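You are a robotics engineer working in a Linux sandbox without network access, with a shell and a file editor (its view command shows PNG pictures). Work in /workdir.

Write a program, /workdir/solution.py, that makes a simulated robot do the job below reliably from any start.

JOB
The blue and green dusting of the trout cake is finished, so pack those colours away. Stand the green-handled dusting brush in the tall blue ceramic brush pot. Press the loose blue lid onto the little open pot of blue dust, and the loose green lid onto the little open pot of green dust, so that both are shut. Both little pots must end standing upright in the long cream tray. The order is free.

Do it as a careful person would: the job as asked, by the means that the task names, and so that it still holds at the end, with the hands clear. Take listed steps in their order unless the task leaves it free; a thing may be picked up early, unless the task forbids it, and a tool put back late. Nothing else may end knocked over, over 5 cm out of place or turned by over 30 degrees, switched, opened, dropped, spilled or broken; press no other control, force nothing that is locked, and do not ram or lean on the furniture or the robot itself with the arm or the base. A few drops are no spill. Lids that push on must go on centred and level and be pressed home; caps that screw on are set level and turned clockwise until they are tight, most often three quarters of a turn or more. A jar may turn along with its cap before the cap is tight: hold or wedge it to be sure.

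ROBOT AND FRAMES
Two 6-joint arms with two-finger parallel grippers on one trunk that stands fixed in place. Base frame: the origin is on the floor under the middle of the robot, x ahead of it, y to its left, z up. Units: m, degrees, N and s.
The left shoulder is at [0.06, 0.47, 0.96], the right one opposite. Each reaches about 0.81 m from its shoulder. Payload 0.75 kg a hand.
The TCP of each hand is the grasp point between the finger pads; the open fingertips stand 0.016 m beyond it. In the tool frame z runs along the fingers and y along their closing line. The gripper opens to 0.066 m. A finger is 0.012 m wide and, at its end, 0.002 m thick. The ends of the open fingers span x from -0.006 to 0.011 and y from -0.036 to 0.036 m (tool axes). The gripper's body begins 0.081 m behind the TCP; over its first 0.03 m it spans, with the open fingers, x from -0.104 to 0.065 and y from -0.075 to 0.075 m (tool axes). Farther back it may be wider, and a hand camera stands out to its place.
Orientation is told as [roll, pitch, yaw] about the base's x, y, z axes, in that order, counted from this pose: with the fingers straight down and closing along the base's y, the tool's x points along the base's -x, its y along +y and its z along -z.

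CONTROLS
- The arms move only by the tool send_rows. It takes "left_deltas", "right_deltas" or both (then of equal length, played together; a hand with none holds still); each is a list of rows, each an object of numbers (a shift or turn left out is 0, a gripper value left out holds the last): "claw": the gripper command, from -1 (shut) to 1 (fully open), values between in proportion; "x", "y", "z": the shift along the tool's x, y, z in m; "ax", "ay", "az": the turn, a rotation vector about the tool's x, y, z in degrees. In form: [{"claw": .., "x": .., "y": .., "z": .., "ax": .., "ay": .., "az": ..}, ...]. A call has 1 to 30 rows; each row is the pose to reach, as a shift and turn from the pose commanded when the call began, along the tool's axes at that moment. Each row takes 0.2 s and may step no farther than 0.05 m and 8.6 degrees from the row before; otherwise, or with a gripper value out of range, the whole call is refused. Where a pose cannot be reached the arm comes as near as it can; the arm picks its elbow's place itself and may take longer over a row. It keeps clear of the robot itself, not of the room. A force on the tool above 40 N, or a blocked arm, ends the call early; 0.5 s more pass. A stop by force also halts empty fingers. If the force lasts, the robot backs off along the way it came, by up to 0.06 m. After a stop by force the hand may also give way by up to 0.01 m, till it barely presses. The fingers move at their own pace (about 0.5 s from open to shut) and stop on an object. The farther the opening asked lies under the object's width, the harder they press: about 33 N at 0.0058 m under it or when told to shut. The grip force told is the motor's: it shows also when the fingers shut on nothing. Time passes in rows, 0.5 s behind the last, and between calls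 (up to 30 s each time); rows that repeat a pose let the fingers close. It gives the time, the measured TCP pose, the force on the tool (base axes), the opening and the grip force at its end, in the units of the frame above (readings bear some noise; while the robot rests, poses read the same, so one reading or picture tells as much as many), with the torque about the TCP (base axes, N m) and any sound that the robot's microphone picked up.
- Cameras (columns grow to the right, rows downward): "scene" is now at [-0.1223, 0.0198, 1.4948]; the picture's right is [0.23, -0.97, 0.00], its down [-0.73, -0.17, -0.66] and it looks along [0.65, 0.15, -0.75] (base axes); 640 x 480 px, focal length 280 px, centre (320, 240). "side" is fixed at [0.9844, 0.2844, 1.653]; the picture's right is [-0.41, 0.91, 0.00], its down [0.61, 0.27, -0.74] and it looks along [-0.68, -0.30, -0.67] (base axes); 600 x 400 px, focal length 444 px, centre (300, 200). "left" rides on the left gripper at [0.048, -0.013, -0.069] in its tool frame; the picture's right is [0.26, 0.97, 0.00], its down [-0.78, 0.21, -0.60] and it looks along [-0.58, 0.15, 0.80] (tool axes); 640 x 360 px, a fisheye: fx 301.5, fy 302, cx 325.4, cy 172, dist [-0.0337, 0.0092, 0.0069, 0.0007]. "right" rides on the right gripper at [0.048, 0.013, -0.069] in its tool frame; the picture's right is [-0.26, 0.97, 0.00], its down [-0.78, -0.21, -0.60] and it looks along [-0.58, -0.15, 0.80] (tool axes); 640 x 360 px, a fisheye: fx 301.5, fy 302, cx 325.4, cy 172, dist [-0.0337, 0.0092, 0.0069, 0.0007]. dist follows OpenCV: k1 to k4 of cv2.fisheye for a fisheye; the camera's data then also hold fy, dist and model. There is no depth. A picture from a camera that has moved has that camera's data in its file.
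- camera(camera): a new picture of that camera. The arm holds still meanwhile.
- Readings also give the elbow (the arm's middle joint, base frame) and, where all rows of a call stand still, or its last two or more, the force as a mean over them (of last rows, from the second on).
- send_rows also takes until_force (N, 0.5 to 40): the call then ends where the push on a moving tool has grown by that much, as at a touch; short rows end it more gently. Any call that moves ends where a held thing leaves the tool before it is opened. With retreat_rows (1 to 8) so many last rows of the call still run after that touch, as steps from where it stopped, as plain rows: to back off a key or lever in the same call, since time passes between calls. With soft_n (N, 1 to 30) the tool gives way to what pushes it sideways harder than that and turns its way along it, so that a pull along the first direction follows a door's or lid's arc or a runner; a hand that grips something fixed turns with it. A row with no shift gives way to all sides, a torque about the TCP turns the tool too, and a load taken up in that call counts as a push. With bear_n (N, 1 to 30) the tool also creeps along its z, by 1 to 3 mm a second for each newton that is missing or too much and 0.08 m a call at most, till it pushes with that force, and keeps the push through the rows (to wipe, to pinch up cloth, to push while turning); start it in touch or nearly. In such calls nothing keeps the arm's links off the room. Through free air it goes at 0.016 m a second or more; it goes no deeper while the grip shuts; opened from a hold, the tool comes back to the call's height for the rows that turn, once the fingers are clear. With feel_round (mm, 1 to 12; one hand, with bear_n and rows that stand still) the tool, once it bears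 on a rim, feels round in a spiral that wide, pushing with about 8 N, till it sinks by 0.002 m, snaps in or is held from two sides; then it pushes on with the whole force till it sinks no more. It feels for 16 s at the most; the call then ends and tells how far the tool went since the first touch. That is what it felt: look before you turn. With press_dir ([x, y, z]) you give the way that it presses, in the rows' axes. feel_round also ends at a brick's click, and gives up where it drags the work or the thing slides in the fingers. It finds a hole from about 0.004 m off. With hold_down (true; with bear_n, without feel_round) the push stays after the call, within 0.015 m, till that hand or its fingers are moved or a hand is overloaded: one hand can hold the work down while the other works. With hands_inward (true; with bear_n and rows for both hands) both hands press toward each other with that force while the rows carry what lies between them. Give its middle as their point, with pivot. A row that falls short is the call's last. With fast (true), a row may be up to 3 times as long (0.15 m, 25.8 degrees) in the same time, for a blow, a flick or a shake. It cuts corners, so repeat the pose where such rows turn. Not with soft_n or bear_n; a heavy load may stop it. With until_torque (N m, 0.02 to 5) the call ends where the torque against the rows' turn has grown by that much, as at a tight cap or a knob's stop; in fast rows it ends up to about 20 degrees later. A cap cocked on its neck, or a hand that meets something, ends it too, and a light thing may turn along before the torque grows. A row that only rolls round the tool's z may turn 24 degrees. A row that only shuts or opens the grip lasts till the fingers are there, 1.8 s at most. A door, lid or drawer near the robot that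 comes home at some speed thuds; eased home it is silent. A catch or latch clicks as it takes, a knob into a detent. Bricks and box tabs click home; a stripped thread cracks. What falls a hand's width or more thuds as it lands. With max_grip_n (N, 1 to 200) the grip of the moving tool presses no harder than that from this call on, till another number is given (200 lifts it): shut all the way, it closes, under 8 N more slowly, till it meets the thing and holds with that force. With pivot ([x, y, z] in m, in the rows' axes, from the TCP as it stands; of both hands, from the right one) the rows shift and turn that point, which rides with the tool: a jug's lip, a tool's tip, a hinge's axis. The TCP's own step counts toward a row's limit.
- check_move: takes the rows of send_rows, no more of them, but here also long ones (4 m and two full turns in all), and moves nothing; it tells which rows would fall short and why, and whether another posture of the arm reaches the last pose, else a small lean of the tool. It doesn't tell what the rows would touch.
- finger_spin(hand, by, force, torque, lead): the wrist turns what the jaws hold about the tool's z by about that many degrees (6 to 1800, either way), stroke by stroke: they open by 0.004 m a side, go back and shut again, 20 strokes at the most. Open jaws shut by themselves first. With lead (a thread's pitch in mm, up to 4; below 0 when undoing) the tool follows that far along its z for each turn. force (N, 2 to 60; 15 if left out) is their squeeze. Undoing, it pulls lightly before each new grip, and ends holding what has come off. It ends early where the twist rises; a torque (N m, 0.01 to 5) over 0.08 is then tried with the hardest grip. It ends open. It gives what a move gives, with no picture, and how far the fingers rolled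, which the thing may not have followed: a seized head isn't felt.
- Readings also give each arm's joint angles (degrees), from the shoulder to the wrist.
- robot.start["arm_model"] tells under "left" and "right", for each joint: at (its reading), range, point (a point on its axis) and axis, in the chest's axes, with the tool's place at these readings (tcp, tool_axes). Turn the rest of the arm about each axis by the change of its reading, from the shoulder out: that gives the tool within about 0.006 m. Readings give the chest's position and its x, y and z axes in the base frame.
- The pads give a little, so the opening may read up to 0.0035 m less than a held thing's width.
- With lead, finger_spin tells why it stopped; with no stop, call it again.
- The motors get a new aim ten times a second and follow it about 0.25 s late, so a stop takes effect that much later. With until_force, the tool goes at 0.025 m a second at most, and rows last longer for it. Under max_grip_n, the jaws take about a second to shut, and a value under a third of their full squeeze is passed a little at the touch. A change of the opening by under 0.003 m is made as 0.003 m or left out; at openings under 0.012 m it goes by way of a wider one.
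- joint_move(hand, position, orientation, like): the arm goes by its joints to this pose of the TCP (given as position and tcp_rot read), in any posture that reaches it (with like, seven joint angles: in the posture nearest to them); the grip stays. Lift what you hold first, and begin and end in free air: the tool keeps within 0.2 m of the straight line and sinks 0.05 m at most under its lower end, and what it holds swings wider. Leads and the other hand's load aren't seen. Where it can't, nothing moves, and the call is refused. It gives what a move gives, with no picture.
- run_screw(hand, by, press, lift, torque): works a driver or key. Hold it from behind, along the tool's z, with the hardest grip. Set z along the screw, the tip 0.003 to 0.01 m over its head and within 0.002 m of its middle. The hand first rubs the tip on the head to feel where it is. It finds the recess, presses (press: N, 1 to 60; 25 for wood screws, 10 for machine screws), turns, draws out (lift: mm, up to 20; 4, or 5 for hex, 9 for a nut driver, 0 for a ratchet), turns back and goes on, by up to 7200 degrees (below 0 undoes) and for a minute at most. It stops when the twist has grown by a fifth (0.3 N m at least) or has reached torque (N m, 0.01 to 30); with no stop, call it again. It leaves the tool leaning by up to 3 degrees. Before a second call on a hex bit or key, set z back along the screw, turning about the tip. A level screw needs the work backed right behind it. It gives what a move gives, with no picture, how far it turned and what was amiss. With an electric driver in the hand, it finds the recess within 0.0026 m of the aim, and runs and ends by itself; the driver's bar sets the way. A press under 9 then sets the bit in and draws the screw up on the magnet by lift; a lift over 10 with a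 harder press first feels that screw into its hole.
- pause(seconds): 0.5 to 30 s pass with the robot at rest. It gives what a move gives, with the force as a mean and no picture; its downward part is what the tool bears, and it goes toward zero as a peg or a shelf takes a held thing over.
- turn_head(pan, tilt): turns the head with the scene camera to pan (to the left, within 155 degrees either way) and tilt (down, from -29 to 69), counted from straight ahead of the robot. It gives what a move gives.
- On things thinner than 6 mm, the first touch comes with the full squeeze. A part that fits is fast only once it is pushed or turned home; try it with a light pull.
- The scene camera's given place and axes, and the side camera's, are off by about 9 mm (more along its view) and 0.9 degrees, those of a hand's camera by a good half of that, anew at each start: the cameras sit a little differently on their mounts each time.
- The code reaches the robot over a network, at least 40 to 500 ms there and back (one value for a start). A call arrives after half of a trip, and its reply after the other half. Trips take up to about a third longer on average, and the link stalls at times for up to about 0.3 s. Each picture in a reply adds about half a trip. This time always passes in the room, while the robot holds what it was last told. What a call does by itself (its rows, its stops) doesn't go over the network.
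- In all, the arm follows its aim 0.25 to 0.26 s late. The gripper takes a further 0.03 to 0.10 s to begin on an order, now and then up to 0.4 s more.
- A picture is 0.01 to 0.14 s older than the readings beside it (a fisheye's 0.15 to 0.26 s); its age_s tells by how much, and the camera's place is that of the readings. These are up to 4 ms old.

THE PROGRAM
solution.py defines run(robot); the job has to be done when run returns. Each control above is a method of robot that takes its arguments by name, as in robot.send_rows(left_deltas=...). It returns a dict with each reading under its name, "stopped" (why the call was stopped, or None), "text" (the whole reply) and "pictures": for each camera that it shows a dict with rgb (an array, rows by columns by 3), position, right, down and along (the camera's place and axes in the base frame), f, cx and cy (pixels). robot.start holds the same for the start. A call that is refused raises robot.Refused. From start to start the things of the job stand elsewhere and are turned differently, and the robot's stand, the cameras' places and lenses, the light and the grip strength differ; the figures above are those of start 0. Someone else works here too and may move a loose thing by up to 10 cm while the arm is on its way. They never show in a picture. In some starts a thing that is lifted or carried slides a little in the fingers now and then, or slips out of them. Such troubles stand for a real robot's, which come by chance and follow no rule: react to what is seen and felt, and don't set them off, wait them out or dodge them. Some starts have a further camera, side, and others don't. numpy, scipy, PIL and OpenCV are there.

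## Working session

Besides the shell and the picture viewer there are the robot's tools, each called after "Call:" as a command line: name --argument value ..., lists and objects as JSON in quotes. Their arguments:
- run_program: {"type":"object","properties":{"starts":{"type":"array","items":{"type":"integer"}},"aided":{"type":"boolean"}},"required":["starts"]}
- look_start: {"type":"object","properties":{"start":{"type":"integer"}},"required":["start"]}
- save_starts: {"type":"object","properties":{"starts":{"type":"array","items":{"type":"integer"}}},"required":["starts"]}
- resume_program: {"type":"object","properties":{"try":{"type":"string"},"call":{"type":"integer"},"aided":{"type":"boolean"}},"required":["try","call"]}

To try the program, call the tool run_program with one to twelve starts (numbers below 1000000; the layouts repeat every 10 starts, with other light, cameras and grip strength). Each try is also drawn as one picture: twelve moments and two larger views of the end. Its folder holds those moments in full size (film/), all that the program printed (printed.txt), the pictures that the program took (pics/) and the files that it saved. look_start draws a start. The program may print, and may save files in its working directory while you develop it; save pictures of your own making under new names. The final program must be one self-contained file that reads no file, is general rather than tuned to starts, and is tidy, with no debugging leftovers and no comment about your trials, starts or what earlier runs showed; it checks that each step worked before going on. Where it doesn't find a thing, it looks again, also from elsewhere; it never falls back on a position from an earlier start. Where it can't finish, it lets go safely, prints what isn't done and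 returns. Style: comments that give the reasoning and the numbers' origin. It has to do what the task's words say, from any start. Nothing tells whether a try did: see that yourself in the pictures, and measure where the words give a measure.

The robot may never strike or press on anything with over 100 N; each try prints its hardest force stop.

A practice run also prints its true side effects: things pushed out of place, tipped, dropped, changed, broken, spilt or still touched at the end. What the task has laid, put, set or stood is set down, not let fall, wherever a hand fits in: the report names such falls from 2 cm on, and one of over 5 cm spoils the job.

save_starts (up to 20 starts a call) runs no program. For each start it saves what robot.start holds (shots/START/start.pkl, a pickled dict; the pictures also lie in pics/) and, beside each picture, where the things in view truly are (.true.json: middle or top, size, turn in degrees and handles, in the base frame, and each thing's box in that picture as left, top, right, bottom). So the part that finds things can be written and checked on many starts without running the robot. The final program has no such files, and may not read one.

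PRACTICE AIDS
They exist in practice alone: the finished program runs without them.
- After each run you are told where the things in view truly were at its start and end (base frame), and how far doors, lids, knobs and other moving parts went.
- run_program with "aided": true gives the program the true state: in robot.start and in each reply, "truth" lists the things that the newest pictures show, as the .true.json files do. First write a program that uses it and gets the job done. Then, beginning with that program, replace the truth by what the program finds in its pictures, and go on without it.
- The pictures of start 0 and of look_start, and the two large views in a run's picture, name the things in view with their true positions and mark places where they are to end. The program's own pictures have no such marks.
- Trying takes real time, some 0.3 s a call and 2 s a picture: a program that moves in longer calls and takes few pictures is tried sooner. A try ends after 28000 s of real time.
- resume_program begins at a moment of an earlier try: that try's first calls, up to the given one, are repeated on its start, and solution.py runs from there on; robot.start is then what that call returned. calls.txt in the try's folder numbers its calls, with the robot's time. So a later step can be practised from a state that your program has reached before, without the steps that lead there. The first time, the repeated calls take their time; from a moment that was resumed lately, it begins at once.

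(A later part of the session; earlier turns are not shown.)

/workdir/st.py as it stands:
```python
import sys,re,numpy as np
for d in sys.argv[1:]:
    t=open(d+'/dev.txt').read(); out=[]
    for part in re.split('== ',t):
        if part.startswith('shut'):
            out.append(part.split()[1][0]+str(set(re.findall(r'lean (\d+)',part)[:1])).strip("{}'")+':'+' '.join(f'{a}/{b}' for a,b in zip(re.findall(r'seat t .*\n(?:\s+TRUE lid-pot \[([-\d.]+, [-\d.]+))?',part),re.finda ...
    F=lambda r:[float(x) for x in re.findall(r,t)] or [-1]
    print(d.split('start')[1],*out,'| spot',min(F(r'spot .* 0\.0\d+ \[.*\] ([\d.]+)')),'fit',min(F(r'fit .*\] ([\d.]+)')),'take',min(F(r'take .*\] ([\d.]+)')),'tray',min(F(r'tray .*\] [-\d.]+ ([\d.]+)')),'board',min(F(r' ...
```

Call:
run_program --starts '[38,208,66,82,92,88,98,80,81,83,85,95]'

```text
start 38: the program ran to its end; ended at 471 s after 227 calls; force stops 0; side effects: none; picture: runs/033_start38/film.png
truly, at the start (base frame, m): dusting brush middle [0.334, -0.058, 0.897], turned -3.0 degrees; brush pot middle [0.401, -0.177, 0.943], turned -115.0 degrees; blue dust pot middle [0.577, -0.051, 0.952], turned 51.0 degrees; pot tray top [0.592, -0.107, 0.893], turned 157.0 degrees; green dust pot middle [0.548, 0.038, 0.952], turned 25.0 degrees; black pot lid middle [0.394, 0.628, 0.918], turned 84.0 degrees; black dust pot middle [0.394, 0.628, 0.904], turned 84.0 degrees; flat brush middle [0.398, -0.302, 0.894], turned -90.0 degrees; pink pot lid middle [0.378, -0.35, 0.893], turned 84.0 degrees; yellow dust pot middle [0.403, 0.718, 0.904], turned 84.0 degrees; green pot lid middle [0.5, 0.075, 0.941], turned 84.0 degrees; pink dust pot middle [0.321, -0.47, 0.905], turned 104.0 degrees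; pot tray middle [0.592, -0.107, 0.897], turned 157.0 degrees; trout cake middle [0.597, 0.183, 0.978], turned 109.0 degrees; work sheet middle [0.403, -0.453, 0.89], its own corners [[0.542, -0.657, 0.891], [0.554, -0.257, 0.891], [0.264, -0.249, 0.89], [0.252, -0.649, 0.89]], 100% lying open; blue pot lid middle [0.603, -0.005, 0.941], turned 84.0 degrees
truly, at the end (base frame, m): dusting brush middle [0.408, -0.158, 0.988], turned -83.0 degrees; brush pot middle [0.401, -0.177, 0.943], turned -115.0 degrees; blue dust pot middle [0.61, -0.134, 0.908], turned 46.0 degrees; green dust pot middle [0.66, -0.123, 0.908], turned 10.0 degrees; pink dust pot middle [0.321, -0.47, 0.905], turned 104.0 degrees; work sheet middle [0.403, -0.453, 0.89], its own corners [[0.542, -0.657, 0.891], [0.554, -0.257, 0.891], [0.264, -0.249, 0.89], [0.252, -0.649, 0.89]], 100% lying open; black pot lid middle [0.394, 0.628, 0.918], turned 84.0 degrees; pink pot lid middle [0.378, -0.35, 0.893], turned 84.0 degrees; mixing dish middle [0.459, -0.443, 0.898], turned 84.0 degrees; black dust pot middle [0.394, 0.628, 0.904], turned 84.0 degrees; flat brush middle [0.398, -0.302, 0.894], turned -90.0 degrees; yellow dust pot middle [0.403, 0.718, 0.904], turned 84.0 degrees; trout cake middle [0.597, 0.183, 0.978], turned 109.0 degrees; white pot lid middle [0.411, 0.797, 0.918], turned 84.0 degrees; water glass middle [0.58, 0.68, 0.928], turned 84.0 degrees; white dust pot middle [0.411, 0.797, 0.904], turned 84.0 degrees
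truly, parts that move: wooden turntable turns from 0 (shut) to 360 (open) degrees: -0 at the start, -1 to -0 on the way, -0.4 at the end
Both pots are shut and stand in the tray; the brush stands in its pot.

start 208: the program ran to its end; ended at 497 s after 224 calls; force stops 0; side effects: none; picture: runs/033_start208/film.png
truly, at the start (base frame, m): dusting brush middle [0.353, 0.141, 0.899], turned -3.0 degrees; brush pot middle [0.421, 0.022, 0.945], turned -115.0 degrees; blue dust pot middle [0.596, 0.148, 0.955], turned 51.0 degrees; pot tray top [0.612, 0.092, 0.895], turned 157.0 degrees; green dust pot middle [0.568, 0.237, 0.955], turned 25.0 degrees; pink dust pot middle [0.341, -0.271, 0.907], turned 104.0 degrees; green pot lid middle [0.52, 0.274, 0.943], turned 84.0 degrees; work sheet middle [0.423, -0.254, 0.893], its own corners [[0.562, -0.458, 0.893], [0.573, -0.058, 0.893], [0.284, -0.05, 0.893], [0.272, -0.45, 0.893]], 100% lying open; mixing dish middle [0.479, -0.244, 0.9], turned 84.0 degrees; blue pot lid middle [0.623, 0.194, 0.943], turned 84.0 degrees; pink pot lid middle [0.398, -0.151, 0.895], turned 84.0 degrees; trout cake middle [0.617, 0.382, 0.98], turned 109.0 degrees; flat brush middle [0.418, -0.103, 0.896], turned -90.0 degrees; pot tray middle [0.612, 0.092, 0.899], turned 157.0 degrees; wooden turntable middle [0.584, 0.409, 0.919], turned to -0.0 degrees (shut 0.0, open 360.0)
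truly, at the end (base frame, m): dusting brush middle [0.441, 0.017, 0.99], turned -84.0 degrees; brush pot middle [0.421, 0.022, 0.945], turned -115.0 degrees; blue dust pot middle [0.647, 0.07, 0.911], turned 48.0 degrees; pot tray top [0.612, 0.092, 0.895], turned 157.0 degrees; green dust pot middle [0.606, 0.061, 0.911], turned -7.0 degrees; pink dust pot middle [0.341, -0.271, 0.907], turned 104.0 degrees; trout cake middle [0.617, 0.383, 0.98], turned 110.0 degrees; work sheet middle [0.423, -0.254, 0.893], its own corners [[0.562, -0.458, 0.893], [0.573, -0.058, 0.893], [0.284, -0.05, 0.893], [0.272, -0.45, 0.893]], 100% lying open; wooden turntable middle [0.584, 0.409, 0.919], turned to 0.8 degrees (shut 0.0, open 360.0); mixing dish middle [0.479, -0.244, 0.9], turned 84.0 degrees; cake board middle [0.629, 0.384, 0.934], turned 110.0 degrees; pink pot lid middle [0.398, -0.151, 0.895], turned 84.0 degrees
truly, parts that move: wooden turntable turns from 0 (shut) to 360 (open) degrees: -0 at the start, -0 to 1 on the way, 0.8 at the end
Both pots are shut and stand in the tray; the brush stands in its pot.

start 66: the program ran to its end; ended at 401 s after 224 calls; force stops 0; side effects: none; picture: runs/033_start66/film.png
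truly, at the start (base frame, m): dusting brush middle [0.358, 0.155, 0.902], turned 1.0 degrees; brush pot middle [0.358, 0.018, 0.948], turned 89.0 degrees; blue dust pot middle [0.6, 0.178, 0.957], turned 56.0 degrees; pot tray top [0.543, 0.097, 0.898], turned -159.0 degrees; green dust pot middle [0.565, 0.266, 0.957], turned 30.0 degrees; pink dust pot middle [0.375, -0.258, 0.91], turned 109.0 degrees; green pot lid middle [0.515, 0.299, 0.946], turned 89.0 degrees; work sheet middle [0.456, -0.235, 0.895], its own corners [[0.609, -0.428, 0.896], [0.592, -0.029, 0.896], [0.302, -0.041, 0.895], [0.319, -0.441, 0.895]], 100% lying open; mixing dish middle [0.511, -0.221, 0.902], turned 89.0 degrees; pot tray middle [0.543, 0.097, 0.902], turned -159.0 degrees; blue pot lid middle [0.623, 0.226, 0.946], turned 89.0 degrees; trout cake middle [0.603, 0.414, 0.983], turned 114.0 degrees; pink pot lid middle [0.423, -0.134, 0.898], turned 89.0 degrees; wooden turntable middle [0.568, 0.438, 0.922], turned to -0.0 degrees (shut 0.0, open 360.0)
truly, at the end (base frame, m): dusting brush middle [0.378, 0.011, 0.992], turned -95.0 degrees; brush pot middle [0.358, 0.018, 0.948], turned 89.0 degrees; blue dust pot middle [0.522, 0.075, 0.913], turned 44.0 degrees; pot tray top [0.543, 0.097, 0.898], turned -159.0 degrees; green dust pot middle [0.473, 0.09, 0.913], turned 9.0 degrees; trout cake middle [0.603, 0.414, 0.983], turned 114.0 degrees; pink dust pot middle [0.375, -0.258, 0.91], turned 109.0 degrees; wooden turntable middle [0.568, 0.438, 0.922], turned to 0.4 degrees (shut 0.0, open 360.0); cake board middle [0.615, 0.416, 0.937], turned 114.0 degrees; work sheet middle [0.456, -0.235, 0.895], its own corners [[0.609, -0.428, 0.896], [0.592, -0.029, 0.896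], [0.302, -0.041, 0.895], [0.319, -0.441, 0.895]], 100% lying open; mixing dish middle [0.511, -0.221, 0.902], turned 89.0 degrees
truly, parts that move: wooden turntable turns from 0 (shut) to 360 (open) degrees: -0 at the start, -0.1 to 0.7 on the way, 0.4 at the end
Both pots are shut and stand in the tray; the brush stands in its pot.

start 82: the program ran to its end; ended at 424 s after 227 calls; force stops 0; side effects: none; picture: runs/033_start82/film.png
truly, at the start (base frame, m): dusting brush middle [0.323, -0.557, 0.902], turned -2.0 degrees; brush pot middle [0.316, -0.694, 0.948], turned 85.0 degrees; blue dust pot middle [0.566, -0.547, 0.958], turned 52.0 degrees; pot tray top [0.549, -0.624, 0.899], turned 110.0 degrees; green dust pot middle [0.536, -0.458, 0.958], turned 26.0 degrees; teal pot lid middle [0.393, 0.378, 0.923], turned 85.0 degrees; teal dust pot middle [0.393, 0.378, 0.91], turned 85.0 degrees; green pot lid middle [0.487, -0.422, 0.946], turned 85.0 degrees; white pot lid middle [0.386, 0.299, 0.923], turned 85.0 degrees; white dust pot middle [0.386, 0.299, 0.91], turned 85.0 degrees; trout cake middle [0.582, -0.312, 0.984], turned 110.0 degrees; yellow pot lid middle [0.379, 0.219, 0.923], turned 85.0 degrees; wooden turntable middle [0.549, -0.287, 0.923], turned to -0.0 degrees (shut 0.0, open 360.0); yellow dust pot middle [0.379, 0.219, 0.91], turned 85.0 degrees; ramekin middle [0.578, 0.443, 0.919], turned 85.0 degrees; cake board middle [0.594, -0.311, 0.938], turned 110.0 degrees
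truly, at the end (base frame, m): dusting brush middle [0.331, -0.708, 0.993], turned -94.0 degrees; brush pot middle [0.316, -0.694, 0.948], turned 85.0 degrees; blue dust pot middle [0.589, -0.679, 0.914], turned 39.0 degrees; pot tray top [0.549, -0.624, 0.899], turned 110.0 degrees; green dust pot middle [0.547, -0.651, 0.914], turned 5.0 degrees; teal pot lid middle [0.393, 0.378, 0.923], turned 85.0 degrees; teal dust pot middle [0.393, 0.378, 0.91], turned 85.0 degrees; white pot lid middle [0.386, 0.299, 0.923], turned 85.0 degrees; white dust pot middle [0.386, 0.299, 0.91], turned 85.0 degrees; yellow pot lid middle [0.379, 0.219, 0.923], turned 85.0 degrees; yellow dust pot middle [0.379, 0.219, 0.91], turned 85.0 degrees; trout cake middle [0.582, -0.312, 0.984], turned 110.0 degrees; ramekin middle [0.578, 0.443, 0.919], turned 85.0 degrees; green pot lid middle [0.547, -0.651, 0.927], turned 45.0 degrees; wooden turntable middle [0.549, -0.287, 0.923], turned to -0.1 degrees (shut 0.0, open 360.0); pot tray middle [0.549, -0.624, 0.903], turned 110.0 degrees
truly, parts that move: wooden turntable turns from 0 (shut) to 360 (open) degrees: -0 at the start, -0.3 to 0.6 on the way, -0.1 at the end
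Both pots are shut and stand in the tray; the brush stands in its pot.

start 92: the program ran to its end; ended at 430 s after 237 calls; force stops 0; side effects: none; picture: runs/033_start92/film.png
truly, at the start (base frame, m): dusting brush middle [0.323, -0.557, 0.906], turned -2.0 degrees; brush pot middle [0.316, -0.694, 0.951], turned 85.0 degrees; blue dust pot middle [0.566, -0.547, 0.961], turned 52.0 degrees; pot tray top [0.549, -0.624, 0.902], turned 110.0 degrees; green dust pot middle [0.536, -0.458, 0.961], turned 26.0 degrees; teal pot lid middle [0.393, 0.378, 0.927], turned 85.0 degrees; teal dust pot middle [0.393, 0.378, 0.913], turned 85.0 degrees; white pot lid middle [0.386, 0.299, 0.927], turned 85.0 degrees; white dust pot middle [0.386, 0.299, 0.913], turned 85.0 degrees; green pot lid middle [0.487, -0.422, 0.95], turned 85.0 degrees; yellow pot lid middle [0.379, 0.219, 0.927], turned 85.0 degrees; trout cake middle [0.582, -0.312, 0.987], turned 110.0 degrees; yellow dust pot middle [0.379, 0.219, 0.913], turned 85.0 degrees; ramekin middle [0.578, 0.443, 0.922], turned 85.0 degrees; wooden turntable middle [0.549, -0.287, 0.926], turned to -0.0 degrees (shut 0.0, open 360.0); sponge middle [0.578, 0.313, 0.915]
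truly, at the end (base frame, m): dusting brush middle [0.335, -0.704, 0.997], turned -125.0 degrees; brush pot middle [0.316, -0.696, 0.951], turned 85.0 degrees; blue dust pot middle [0.593, -0.681, 0.917], turned 39.0 degrees; pot tray top [0.549, -0.624, 0.902], turned 110.0 degrees; green dust pot middle [0.548, -0.651, 0.917], turned 5.0 degrees; teal pot lid middle [0.393, 0.378, 0.927], turned 85.0 degrees; teal dust pot middle [0.393, 0.378, 0.913], turned 85.0 degrees; white pot lid middle [0.386, 0.299, 0.927], turned 85.0 degrees; white dust pot middle [0.386, 0.299, 0.913], turned 85.0 degrees; yellow pot lid middle [0.379, 0.219, 0.927], turned 85.0 degrees; yellow dust pot middle [0.379, 0.219, 0.913], turned 85.0 degrees; trout cake middle [0.582, -0.313, 0.987], turned 110.0 degrees; ramekin middle [0.578, 0.443, 0.922], turned 85.0 degrees; green pot lid middle [0.548, -0.651, 0.931], turned 45.0 degrees; wooden turntable middle [0.549, -0.287, 0.926], turned to -0.5 degrees (shut 0.0, open 360.0); pot tray middle [0.549, -0.624, 0.906], turned 110.0 degrees
truly, parts that move: wooden turntable turns from 0 (shut) to 360 (open) degrees: -0 at the start, -0.5 to 0.6 on the way, -0.5 at the end
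Both pots are shut and stand in the tray; the brush stands in its pot.

start 88: the program ran to its end; ended at 421 s after 225 calls; force stops 0; side effects: none; picture: runs/033_start88/film.png
truly, at the start (base frame, m): dusting brush middle [0.324, -0.157, 0.906], turned -3.0 degrees; brush pot middle [0.391, -0.277, 0.952], turned -115.0 degrees; blue dust pot middle [0.567, -0.151, 0.962], turned 51.0 degrees; pot tray top [0.582, -0.206, 0.903], turned 157.0 degrees; green dust pot middle [0.538, -0.061, 0.962], turned 25.0 degrees; black pot lid middle [0.384, 0.529, 0.927], turned 84.0 degrees; black dust pot middle [0.384, 0.529, 0.914], turned 84.0 degrees; yellow pot lid middle [0.393, 0.618, 0.927], turned 84.0 degrees; yellow dust pot middle [0.393, 0.618, 0.914], turned 84.0 degrees; green pot lid middle [0.491, -0.024, 0.95], turned 84.0 degrees; flat brush middle [0.389, -0.401, 0.903], turned -90.0 degrees; white dust pot middle [0.401, 0.698, 0.914], turned 84.0 degrees; pink pot lid middle [0.368, -0.449, 0.902], turned 84.0 degrees; water glass middle [0.57, 0.581, 0.937], turned 84.0 degrees; blue pot lid middle [0.593, -0.105, 0.95], turned 84.0 degrees; teal pot lid middle [0.409, 0.777, 0.927], turned 84.0 degrees
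truly, at the end (base frame, m): dusting brush middle [0.402, -0.26, 0.997], turned -23.0 degrees; brush pot middle [0.391, -0.277, 0.952], turned -115.0 degrees; blue dust pot middle [0.605, -0.236, 0.918], turned 43.0 degrees; pot tray top [0.582, -0.206, 0.903], turned 157.0 degrees; green dust pot middle [0.651, -0.217, 0.918], turned 8.0 degrees; black pot lid middle [0.384, 0.529, 0.927], turned 84.0 degrees; black dust pot middle [0.384, 0.529, 0.914], turned 84.0 degrees; pink dust pot middle [0.311, -0.569, 0.914], turned 104.0 degrees; pink pot lid middle [0.368, -0.449, 0.902], turned 84.0 degrees; yellow pot lid middle [0.393, 0.618, 0.927], turned 84.0 degrees; flat brush middle [0.389, -0.401, 0.903], turned -90.0 degrees; work sheet middle [0.393, -0.552, 0.9], its own corners [[0.533, -0.756, 0.9], [0.544, -0.357, 0.9], [0.254, -0.348, 0.9], [0.243, -0.748, 0.9]], 100% lying open; yellow dust pot middle [0.393, 0.618, 0.914], turned 84.0 degrees; mixing dish middle [0.45, -0.543, 0.907], turned 84.0 degrees; white dust pot middle [0.401, 0.698, 0.914], turned 84.0 degrees; water glass middle [0.57, 0.581, 0.937], turned 84.0 degrees
truly, parts that move: wooden turntable turns from 0 (shut) to 360 (open) degrees: -0 at the start, -0.9 to 0.5 on the way, -0.4 at the end
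Both pots are shut and stand in the tray; the brush stands in its pot.

start 98: the program ran to its end; ended at 1112 s after 573 calls; force stops 0; side effects: none; picture: runs/033_start98/film.png
truly, at the start (base frame, m): dusting brush middle [0.324, -0.157, 0.916], turned -3.0 degrees; brush pot middle [0.391, -0.277, 0.962], turned -115.0 degrees; blue dust pot middle [0.567, -0.151, 0.972], turned 51.0 degrees; pot tray top [0.582, -0.206, 0.912], turned 157.0 degrees; green dust pot middle [0.538, -0.061, 0.972], turned 25.0 degrees; black pot lid middle [0.384, 0.529, 0.937], turned 84.0 degrees; black dust pot middle [0.384, 0.529, 0.924], turned 84.0 degrees; yellow pot lid middle [0.393, 0.618, 0.937], turned 84.0 degrees; yellow dust pot middle [0.393, 0.618, 0.924], turned 84.0 degrees; white pot lid middle [0.401, 0.698, 0.937], turned 84.0 degrees; flat brush middle [0.389, -0.401, 0.913], turned -90.0 degrees; white dust pot middle [0.401, 0.698, 0.924], turned 84.0 degrees; green pot lid middle [0.491, -0.024, 0.96], turned 84.0 degrees; pink pot lid middle [0.368, -0.449, 0.912], turned 84.0 degrees; water glass middle [0.57, 0.581, 0.947], turned 84.0 degrees; teal pot lid middle [0.409, 0.777, 0.937], turned 84.0 degrees
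truly, at the end (base frame, m): dusting brush middle [0.403, -0.261, 1.007], turned -23.0 degrees; brush pot middle [0.391, -0.277, 0.962], turned -115.0 degrees; blue dust pot middle [0.604, -0.233, 0.928], turned 43.0 degrees; green dust pot middle [0.657, -0.219, 0.928], turned 7.0 degrees; pink dust pot middle [0.311, -0.569, 0.924], turned 104.0 degrees; pink pot lid middle [0.368, -0.449, 0.912], turned 84.0 degrees; work sheet middle [0.393, -0.552, 0.91], its own corners [[0.533, -0.756, 0.91], [0.544, -0.357, 0.91], [0.254, -0.348, 0.91], [0.243, -0.748, 0.91]], 100% lying open; flat brush middle [0.389, -0.401, 0.913], turned -90.0 degrees; mixing dish middle [0.45, -0.543, 0.917], turned 84.0 degrees; water glass middle [0.57, 0.581, 0.947], turned 84.0 degrees
truly, parts that move: wooden turntable turns from 0 (shut) to 360 (open) degrees: -0 at the start, -0.7 to 0.1 on the way, -0.3 at the end
Trouble: the green shut pot is not where it was.
Trouble: the green shut pot is not where it was.
Trouble: the green shut pot is not where it was.
Trouble: the tray was not found.
Trouble: the tray was not found.
Trouble: the tray was not found.
Trouble: the tray was not found.
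Trouble: the tray was not found.
Trouble: the tray was not found.
Trouble: the tray was not found.
Trouble: the green shut pot is not where it was.
Both pots are shut and stand in the tray; the brush stands in its pot.

start 80: the program ran to its end; ended at 432 s after 239 calls; force stops 0; side effects: none; picture: runs/033_start80/film.png
truly, at the start (base frame, m): dusting brush middle [0.377, 0.164, 0.909], turned 2.0 degrees; brush pot middle [0.38, 0.027, 0.955], turned 89.0 degrees; blue dust pot middle [0.619, 0.192, 0.965], turned 56.0 degrees; pot tray top [0.512, 0.162, 0.906], turned -84.0 degrees; green dust pot middle [0.582, 0.278, 0.965], turned 30.0 degrees; pink dust pot middle [0.401, -0.248, 0.917], turned 109.0 degrees; green pot lid middle [0.531, 0.311, 0.953], turned 89.0 degrees; work sheet middle [0.481, -0.224, 0.903], its own corners [[0.638, -0.415, 0.903], [0.614, -0.015, 0.903], [0.324, -0.033, 0.903], [0.348, -0.432, 0.903]], 100% lying open; pot tray middle [0.512, 0.162, 0.91], turned -84.0 degrees; trout cake middle [0.618, 0.427, 0.991], turned 114.0 degrees; wooden turntable middle [0.583, 0.45, 0.93], turned to -0.0 degrees (shut 0.0, open 360.0); mixing dish middle [0.536, -0.209, 0.91], turned 89.0 degrees; blue pot lid middle [0.641, 0.24, 0.953], turned 89.0 degrees
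truly, at the end (base frame, m): dusting brush middle [0.399, 0.018, 1.0], turned -130.0 degrees; brush pot middle [0.38, 0.026, 0.955], turned 89.0 degrees; blue dust pot middle [0.507, 0.149, 0.921], turned 48.0 degrees; pot tray top [0.512, 0.162, 0.906], turned -84.0 degrees; green dust pot middle [0.514, 0.099, 0.921], turned 7.0 degrees; trout cake middle [0.619, 0.428, 0.991], turned 116.0 degrees; pink dust pot middle [0.401, -0.248, 0.917], turned 109.0 degrees; wooden turntable middle [0.583, 0.45, 0.93], turned to 2.0 degrees (shut 0.0, open 360.0); cake board middle [0.631, 0.431, 0.945], turned 116.0 degrees; work sheet middle [0.481, -0.224, 0.903], its own corners [[0.638, -0.415, 0.903], [0.614, -0.015, 0.903], [0.324, -0.033, 0.903], [0.348, -0.432, 0.903]], 100% lying open; mixing dish middle [0.536, -0.209, 0.91], turned 89.0 degrees
truly, parts that move: wooden turntable turns from 0 (shut) to 360 (open) degrees: -0 at the start, -0 to 2.1 on the way, 2 at the end
Both pots are shut and stand in the tray; the brush stands in its pot.

start 81: the program ran to its end; ended at 412 s after 223 calls; force stops 0; side effects: none; picture: runs/033_start81/film.png
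truly, at the start (base frame, m): dusting brush middle [0.365, 0.174, 0.9], turned 9.0 degrees; brush pot middle [0.45, 0.065, 0.946], turned -174.0 degrees; blue dust pot middle [0.602, 0.23, 0.955], turned 63.0 degrees; pot tray top [0.616, 0.185, 0.896], turned 111.0 degrees; green dust pot middle [0.556, 0.311, 0.955], turned 37.0 degrees; green pot lid middle [0.502, 0.338, 0.944], turned 96.0 degrees; pink dust pot middle [0.436, -0.232, 0.908], turned 116.0 degrees; blue pot lid middle [0.618, 0.28, 0.944], turned 96.0 degrees; trout cake middle [0.574, 0.463, 0.981], turned 121.0 degrees; work sheet middle [0.513, -0.199, 0.893], its own corners [[0.691, -0.37, 0.894], [0.621, 0.023, 0.894], [0.336, -0.027, 0.893], [0.405, -0.421, 0.893]], 100% lying open
truly, at the end (base frame, m): dusting brush middle [0.47, 0.062, 0.991], turned -126.0 degrees; brush pot middle [0.45, 0.065, 0.946], turned -174.0 degrees; blue dust pot middle [0.658, 0.15, 0.911], turned 41.0 degrees; pot tray top [0.616, 0.185, 0.896], turned 111.0 degrees; green dust pot middle [0.622, 0.108, 0.911], turned 23.0 degrees; trout cake middle [0.575, 0.464, 0.981], turned 122.0 degrees; wooden turntable middle [0.537, 0.482, 0.92], turned to 0.9 degrees (shut 0.0, open 360.0); cake board middle [0.586, 0.467, 0.935], turned 122.0 degrees; pink dust pot middle [0.436, -0.232, 0.908], turned 116.0 degrees; work sheet middle [0.513, -0.199, 0.893], its own corners [[0.691, -0.37, 0.894], [0.621, 0.023, 0.894], [0.336, -0.027, 0.893], [0.405, -0.421, 0.893]], 100% lying open
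truly, parts that move: wooden turntable turns from 0 (shut) to 360 (open) degrees: -0 at the start, -0 to 1.5 on the way, 0.9 at the end
Both pots are shut and stand in the tray; the brush stands in its pot.

start 83: the program ran to its end; ended at 401 s after 225 calls; force stops 0; side effects: none; picture: runs/033_start83/film.png
truly, at the start (base frame, m): dusting brush middle [0.391, 0.134, 0.916], turned 2.0 degrees; brush pot middle [0.392, -0.004, 0.962], turned 89.0 degrees; blue dust pot middle [0.633, 0.158, 0.972], turned 56.0 degrees; pot tray top [0.563, 0.104, 0.913], turned -74.0 degrees; green dust pot middle [0.597, 0.245, 0.972], turned 30.0 degrees; pink dust pot middle [0.41, -0.279, 0.924], turned 109.0 degrees; green pot lid middle [0.547, 0.278, 0.96], turned 89.0 degrees; work sheet middle [0.49, -0.256, 0.91], its own corners [[0.644, -0.449, 0.91], [0.625, -0.049, 0.91], [0.336, -0.063, 0.91], [0.355, -0.462, 0.91]], 100% lying open; pot tray middle [0.563, 0.104, 0.917], turned -74.0 degrees; mixing dish middle [0.545, -0.242, 0.917], turned 89.0 degrees; pink pot lid middle [0.457, -0.155, 0.913], turned 89.0 degrees; blue pot lid middle [0.655, 0.206, 0.96], turned 89.0 degrees; trout cake middle [0.635, 0.393, 0.998], turned 114.0 degrees
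truly, at the end (base frame, m): dusting brush middle [0.412, -0.009, 1.007], turned -127.0 degrees; brush pot middle [0.392, -0.004, 0.962], turned 89.0 degrees; blue dust pot middle [0.549, 0.073, 0.928], turned 45.0 degrees; pot tray top [0.563, 0.104, 0.913], turned -74.0 degrees; green dust pot middle [0.57, 0.027, 0.928], turned 11.0 degrees; pink dust pot middle [0.41, -0.279, 0.924], turned 109.0 degrees; trout cake middle [0.636, 0.394, 0.998], turned 115.0 degrees; wooden turntable middle [0.6, 0.417, 0.937], turned to 0.9 degrees (shut 0.0, open 360.0); work sheet middle [0.49, -0.256, 0.91], its own corners [[0.644, -0.449, 0.91], [0.625, -0.049, 0.91], [0.336, -0.063, 0.91], [0.355, -0.462, 0.91]], 100% lying open; cake board middle [0.647, 0.396, 0.952], turned 115.0 degrees; mixing dish middle [0.545, -0.242, 0.917], turned 89.0 degrees; pink pot lid middle [0.457, -0.155, 0.913], turned 89.0 degrees; black dust pot middle [0.399, 0.821, 0.924], turned 89.0 degrees
truly, parts that move: wooden turntable turns from 0 (shut) to 360 (open) degrees: -0 at the start, -0 to 1 on the way, 0.9 at the end
Both pots are shut and stand in the tray; the brush stands in its pot.

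start 85: the program ran to its end; ended at 467 s after 225 calls; force stops 0; side effects: none; picture: runs/033_start85/film.png
truly, at the start (base frame, m): dusting brush middle [0.328, 0.214, 0.906], turned 10.0 degrees; brush pot middle [0.348, 0.078, 0.952], turned 97.0 degrees; blue dust pot middle [0.564, 0.272, 0.962], turned 64.0 degrees; pot tray top [0.609, 0.208, 0.902], turned -34.0 degrees; green dust pot middle [0.517, 0.353, 0.962], turned 38.0 degrees; green pot lid middle [0.463, 0.379, 0.95], turned 97.0 degrees; trout cake middle [0.534, 0.505, 0.987], turned 122.0 degrees; blue pot lid middle [0.58, 0.322, 0.95], turned 97.0 degrees; pink dust pot middle [0.404, -0.192, 0.914], turned 117.0 degrees; wooden turntable middle [0.496, 0.524, 0.926], turned to -0.0 degrees (shut 0.0, open 360.0); cake board middle [0.545, 0.508, 0.941], turned 122.0 degrees; work sheet middle [0.48, -0.158, 0.9], its own corners [[0.66, -0.328, 0.9], [0.586, 0.065, 0.9], [0.301, 0.012, 0.899], [0.375, -0.381, 0.9]], 100% lying open; pot tray middle [0.609, 0.208, 0.906], turned -34.0 degrees
truly, at the end (base frame, m): dusting brush middle [0.369, 0.075, 0.997], turned -107.0 degrees; brush pot middle [0.348, 0.078, 0.952], turned 97.0 degrees; blue dust pot middle [0.601, 0.191, 0.918], turned 59.0 degrees; pot tray top [0.609, 0.207, 0.902], turned -34.0 degrees; green dust pot middle [0.652, 0.18, 0.918], turned 27.0 degrees; trout cake middle [0.534, 0.506, 0.987], turned 123.0 degrees; wooden turntable middle [0.496, 0.524, 0.926], turned to 1.3 degrees (shut 0.0, open 360.0); cake board middle [0.546, 0.509, 0.941], turned 123.0 degrees; pink dust pot middle [0.404, -0.192, 0.914], turned 117.0 degrees
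truly, parts that move: wooden turntable turns from 0 (shut) to 360 (open) degrees: -0 at the start, -0 to 1.4 on the way, 1.3 at the end
Both pots are shut and stand in the tray; the brush stands in its pot.

start 95: the program ran to its end; ended at 1132 s after 495 calls; force stops 0; side effects: none; picture: runs/033_start95/film.png
truly, at the start (base frame, m): dusting brush middle [0.34, 0.115, 0.898], turned 10.0 degrees; brush pot middle [0.36, -0.021, 0.944], turned 97.0 degrees; blue dust pot middle [0.576, 0.172, 0.954], turned 64.0 degrees; pot tray top [0.62, 0.108, 0.895], turned -34.0 degrees; green dust pot middle [0.529, 0.253, 0.954], turned 38.0 degrees; green pot lid middle [0.474, 0.279, 0.942], turned 97.0 degrees; trout cake middle [0.546, 0.406, 0.98], turned 122.0 degrees; pink dust pot middle [0.416, -0.291, 0.906], turned 117.0 degrees; wooden turntable middle [0.508, 0.424, 0.919], turned to -0.0 degrees (shut 0.0, open 360.0); cake board middle [0.557, 0.409, 0.934], turned 122.0 degrees; blue pot lid middle [0.592, 0.223, 0.942], turned 97.0 degrees; work sheet middle [0.492, -0.257, 0.892], its own corners [[0.672, -0.427, 0.893], [0.597, -0.034, 0.892], [0.312, -0.088, 0.892], [0.387, -0.481, 0.892]], 100% lying open; mixing dish middle [0.545, -0.236, 0.899], turned 97.0 degrees; pink pot lid middle [0.446, -0.162, 0.895], turned 97.0 degrees
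truly, at the end (base frame, m): dusting brush middle [0.38, -0.025, 0.99], turned -106.0 degrees; brush pot middle [0.36, -0.021, 0.944], turned 97.0 degrees; blue dust pot middle [0.583, 0.174, 0.954], turned 64.0 degrees; pot tray top [0.62, 0.108, 0.895], turned -34.0 degrees; green dust pot middle [0.635, 0.084, 0.91], turned 29.0 degrees; trout cake middle [0.546, 0.407, 0.98], turned 123.0 degrees; wooden turntable middle [0.508, 0.424, 0.919], turned to 1.6 degrees (shut 0.0, open 360.0); pink dust pot middle [0.416, -0.291, 0.906], turned 117.0 degrees; cake board middle [0.558, 0.41, 0.934], turned 123.0 degrees; work sheet middle [0.492, -0.257, 0.892], its own corners [[0.672, -0.427, 0.893], [0.597, -0.034, 0.892], [0.312, -0.088, 0.892], [0.387, -0.481, 0.892]], 100% lying open; black dust pot middle [0.252, 0.797, 0.906], turned 97.0 degrees; mixing dish middle [0.545, -0.236, 0.899], turned 97.0 degrees; pink pot lid middle [0.446, -0.162, 0.895], turned 97.0 degrees
truly, parts that move: wooden turntable turns from 0 (shut) to 360 (open) degrees: -0 at the start, -0 to 1.7 on the way, 1.6 at the end
Trouble: [0.58  0.174 0.963] is out of the left arm's reach.
Trouble: [0.58  0.174 0.992] is out of the left arm's reach.
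Trouble: [0.58  0.174 0.963] is out of the left arm's reach.
Trouble: [0.58  0.174 0.993] is out of the left arm's reach.
Trouble: the blue shut pot is not where it was.
Trouble: the blue shut pot is not where it was.
Trouble: [0.581 0.174 0.963] is out of the left arm's reach.
Trouble: [0.58  0.174 0.964] is out of the left arm's reach.
Trouble: [0.58  0.174 0.964] is out of the left arm's reach.
Not done: put the blue pot in the tray.
```

```bash
cd /workdir; python3 st.py runs/033_start* | cut -c1-150; sed -n '/== stow green/,$p' runs/033_start95/dev.txt | grep '^==\|^plan\|^take\|^top\|Trouble\|^held\|^down' | cut -c1-110 | head -32; echo; grep '^take\|^plan\|^top\|fit the green shut' runs/033_start98/dev.txt | cut -c1-100
```

```text
208 g14:/26.2 p20 b30:/25.9 p20 | spot 0.57 fit 0.67 take 0.75 tray 0.5 board 0.35 jar 0.72 brush 0.94 [(0), (563), (575)] touch 5
38 g50:/26.7 p25 b54:/26.3 p20 | spot 0.45 fit 0.67 take 0.68 tray 0.46 board 0.31 jar 0.08 brush 0.91 [(356), (588), (0)] touch 5
66 g10:/25.8 p20 b27:/26.4 p20 | spot 0.57 fit 0.82 take 0.67 tray 0.55 board 0.31 jar 0.66 brush 0.91 [(0), (497), (516)] touch 5
80 g14:/27.6 /28.3 /26.0 p14 b30:/25.7 p14 | spot 0.61 fit 0.75 take 0.74 tray 0.42 board 0.34 jar 0.43 brush 0.91 [(37), (623), (614)] touch 7
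81 g10:/26.0 p14 b22:/26.1 p14 | spot 0.57 fit 0.78 take 0.78 tray 0.2 board 0.3 jar 0.4 brush 0.95 [(1), (563), (576)] touch 5
82 g10:/26.5 p14 b10:/25.8 p25 | spot 0.46 fit 0.73 take 0.76 tray 0.47 board 0.21 jar 0.53 brush 0.9 [(624), (547), (0)] touch 5
83 g22:/26.4 p25 b38:/25.9 p20 | spot 0.42 fit 0.84 take 0.56 tray 0.4 board 0.33 jar 0.59 brush 0.9 [(5), (561), (590)] touch 5
85 g10:/26.0 p25 b10:/25.8 p20 | spot 0.53 fit 0.79 take 0.71 tray 0.44 board 0.34 jar 0.59 brush 0.91 [(0), (557), (564)] touch 5
88 g30:/28.1 p20 b35:/26.3 p20 | spot 0.61 fit 0.73 take 0.67 tray 0.53 board 0.32 jar 0.04 brush 0.92 [(427), (673), (0)] touch 5
92 g10:/28.6 /26.3 p30 b10:/25.6 p14 | spot 0.43 fit 0.74 take 0.76 tray 0.44 board 0.18 jar 0.62 brush 0.9 [(544), (541), (0)] touch 5
95 g10:/26.1 p20 b22:/25.7 p20 | spot 0.49 fit 0.79 take 0.68 tray 0.43 board 0.21 jar 0.43 brush 0.92 [(395), (511), (541)] touch 4 Trouble: [0.58  0
98 g34:/27.9 /25.5 p20 b34:/26.0 p20 | spot 0.59 fit 0.69 take 0.32 tray 0.16 board 0.18 jar 0.03 brush 0.91 [(372), (603), (578)] touch 5 Trouble: th
== stow green 167.7
plan [631.6, 85.9, 896.5] [7.3, 24.5] [38]
take the green shut pot [0.6, -0.1, -0.0] 0.83 view 37
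down t 209.7 [-0.1, -0.0, 21.4] D [-0.2, -0.1, -0.3, 0.5, 0.1, -0.5] F [2.0, -1.0, 6.0] w 0.041 0.0
held [13.1, 0.0, 16.9] [13.3, -0.0, 16.6] 0.82 lean 38 view 38
== shut blue 242.3
take the blue lid [0.3, 0.1, 0.0] 0.85 view 48
down t 280.3 [1.7, -0.7, -0.0] D [0.0, -0.1, -0.6, -0.1, 0.0, 0.3] F [-9.0, 4.0, 3.0] w 0.0407 0.5
held [1.5, 0.0, -0.6] [0.8, -0.1, -0.3] 0.84 lean 22 view 49
held [0.8, -0.1, -0.3] [1.0, -0.2, -0.5] 0.85 lean 24 view 50
== stow blue 313.6
plan [683.2, 66.2, 896.5] [2.9, 8.5] [58]
take the blue shut pot [3.7, -0.7, -0.1] 0.73 view 59
Trouble: [0.58  0.174 0.963] is out of the left arm's reach.
== stow blue 358.0
plan [676.6, 63.4, 896.5] [3.5, 14.5] [54]
Trouble: [0.58  0.174 0.992] is out of the left arm's reach.
== stow blue 398.3
plan [682.4, 73.7, 896.5] [3.1, 14.5] [58]
take the blue shut pot [3.8, -0.7, -0.0] 0.69 view 72
Trouble: [0.58  0.174 0.963] is out of the left arm's reach.
== stand_brush 443.9
plan brush (np.float64(0.047634804374885674), (1, 30))
down t 499.3 [0.9, 0.0, 1.4] D [-0.0, -0.1, -0.2, -0.0, -0.1, 0.1] F [-4.0, 4.0, 4.0] w 0.034 0.1
plan brush (np.float64(0.047634804374885674), (1, 30))
== inspect_tray 538.8
top 0.8935422004367832 left [ 0.  -0.1 -0.4 -0.   1.5 -0.5  0.1  0.1] [-3.6  4.7  2.3  0.5  0.3 -0.2]
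== stow green 631.7
== stow blue 672.8
plan [676.5, 63.8, 897.5] [3.0, 14.5] [54]
Trouble: [0.58  0.174 0.993] is out of the left arm's reach.
== stow blue 714.8

top 0.9094249270298969 right [ 0.   0.1  0.1  2.  -2.3  0.3 -0.  -0.2] [ -6.2 -10.6   4.1  -0.4  -0.
take the green lid [-0.2, 0.0, -0.0] 0.9 view 27
  fit the green shut pot [540.0, -54.7, 958.0] 0.78 view 38
plan [607.3, -226.9, 913.4] [7.9, 18.5] [30]
take the green shut pot [-4.5, -3.0, 0.0] 0.33 view 41
  fit the green shut pot [539.9, -54.7, 958.2] 0.74 view 45
plan [653.8, -214.1, 913.4] [7.9, 20.5] [30]
take the green shut pot [-4.6, -2.7, -0.0] 0.39 view 48
  fit the green shut pot [540.0, -54.6, 958.1] 0.75 view 52
plan [656.0, -208.7, 913.4] [7.9, 18.5] [30]
take the green shut pot [-3.9, -4.0, 0.0] 0.32 view 55
take the blue lid [-1.1, 0.0, -0.0] 0.75 view 62
plan [608.9, -226.2, 913.4] [8.2, 18.5] [26]
take the blue shut pot [-0.6, -0.4, -0.0] 0.66 view 73
plan brush (np.float64(0.04837471128724983), (1, 30))
plan brush (np.float64(0.04837471128724983), (1, 30))
top 0.9089785178332956 left [ 0.   0.4 -0.7 -1.2 -1.8  1.2  0.1 -0.1] [ 4.   5.   6.2  0.3 -0.1 -0.2
top 0.9081531798282796 right [ 0.   0.1  0.3  1.9 -2.5  0.3 -0.  -0.2] [ -6.3 -10.6   4.4  -0.4  -0.
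  fit the green shut pot [540.5, -54.5, 956.9] 0.78 view 200
plan [660.1, -215.3, 912.2] [7.9, 14.5] [30]
take the green shut pot [-4.0, -3.4, -0.0] 0.35 view 203
  fit the green shut pot [540.7, -54.5, 956.7] 0.74 view 207
plan [661.2, -210.8, 912.2] [7.6, 14.5] [34]
take the green shut pot [-1.0, -0.1, -0.0] 0.59 view 210
  fit the green shut pot [662.1, -210.9, 912.0] 0.74 view 212
```

```bash
cd /workdir && ls && wc -l src/*.py
```

```text
__pycache__
ba.py
ba0.pkl
ba2.pkl
ba2.py
ba4.pkl
c1.py
c2.py
c3.py
c4.py
cam.py
dev.py
e1.py
e10.py
e11.py
e2.py
e3.py
e4.py
e5.py
e6.py
e7.py
e8.py
e9.py
ed.py
ex.py
exp.py
exp2.py
exp3.py
fing.py
h1.py
h2.py
h3.py
h4.py
h5.py
h6.pkl
h6.py
j1.py
k1.py
k2.py
k3.py
k4.py
k5.py
k6.py
k7.py
k8.py
kin.py
lib0.py
mk
mont.py
mounts.pkl
off.py
p1.py
p2.py
p3.py
p4.py
p5.py
p6.py
pics
plot.py
q1.py
q2.py
q3.py
q4.py
runs
sc.py
shots
solution.py
src
src_026
src_027
src_032
st.py
start0
t1.py
t10.py
t2.py
t3.py
t4.py
t5.py
t6.py
t7.py
t8.py
t9.py
tr.py
tray.pkl
v1.py
  150 src/a_head.py
  278 src/b_arm.py
  161 src/c_calib.py
  125 src/d_small.py
  147 src/e_big.py
  300 src/f_bench.py
  469 src/g_job.py
 1630 total
```

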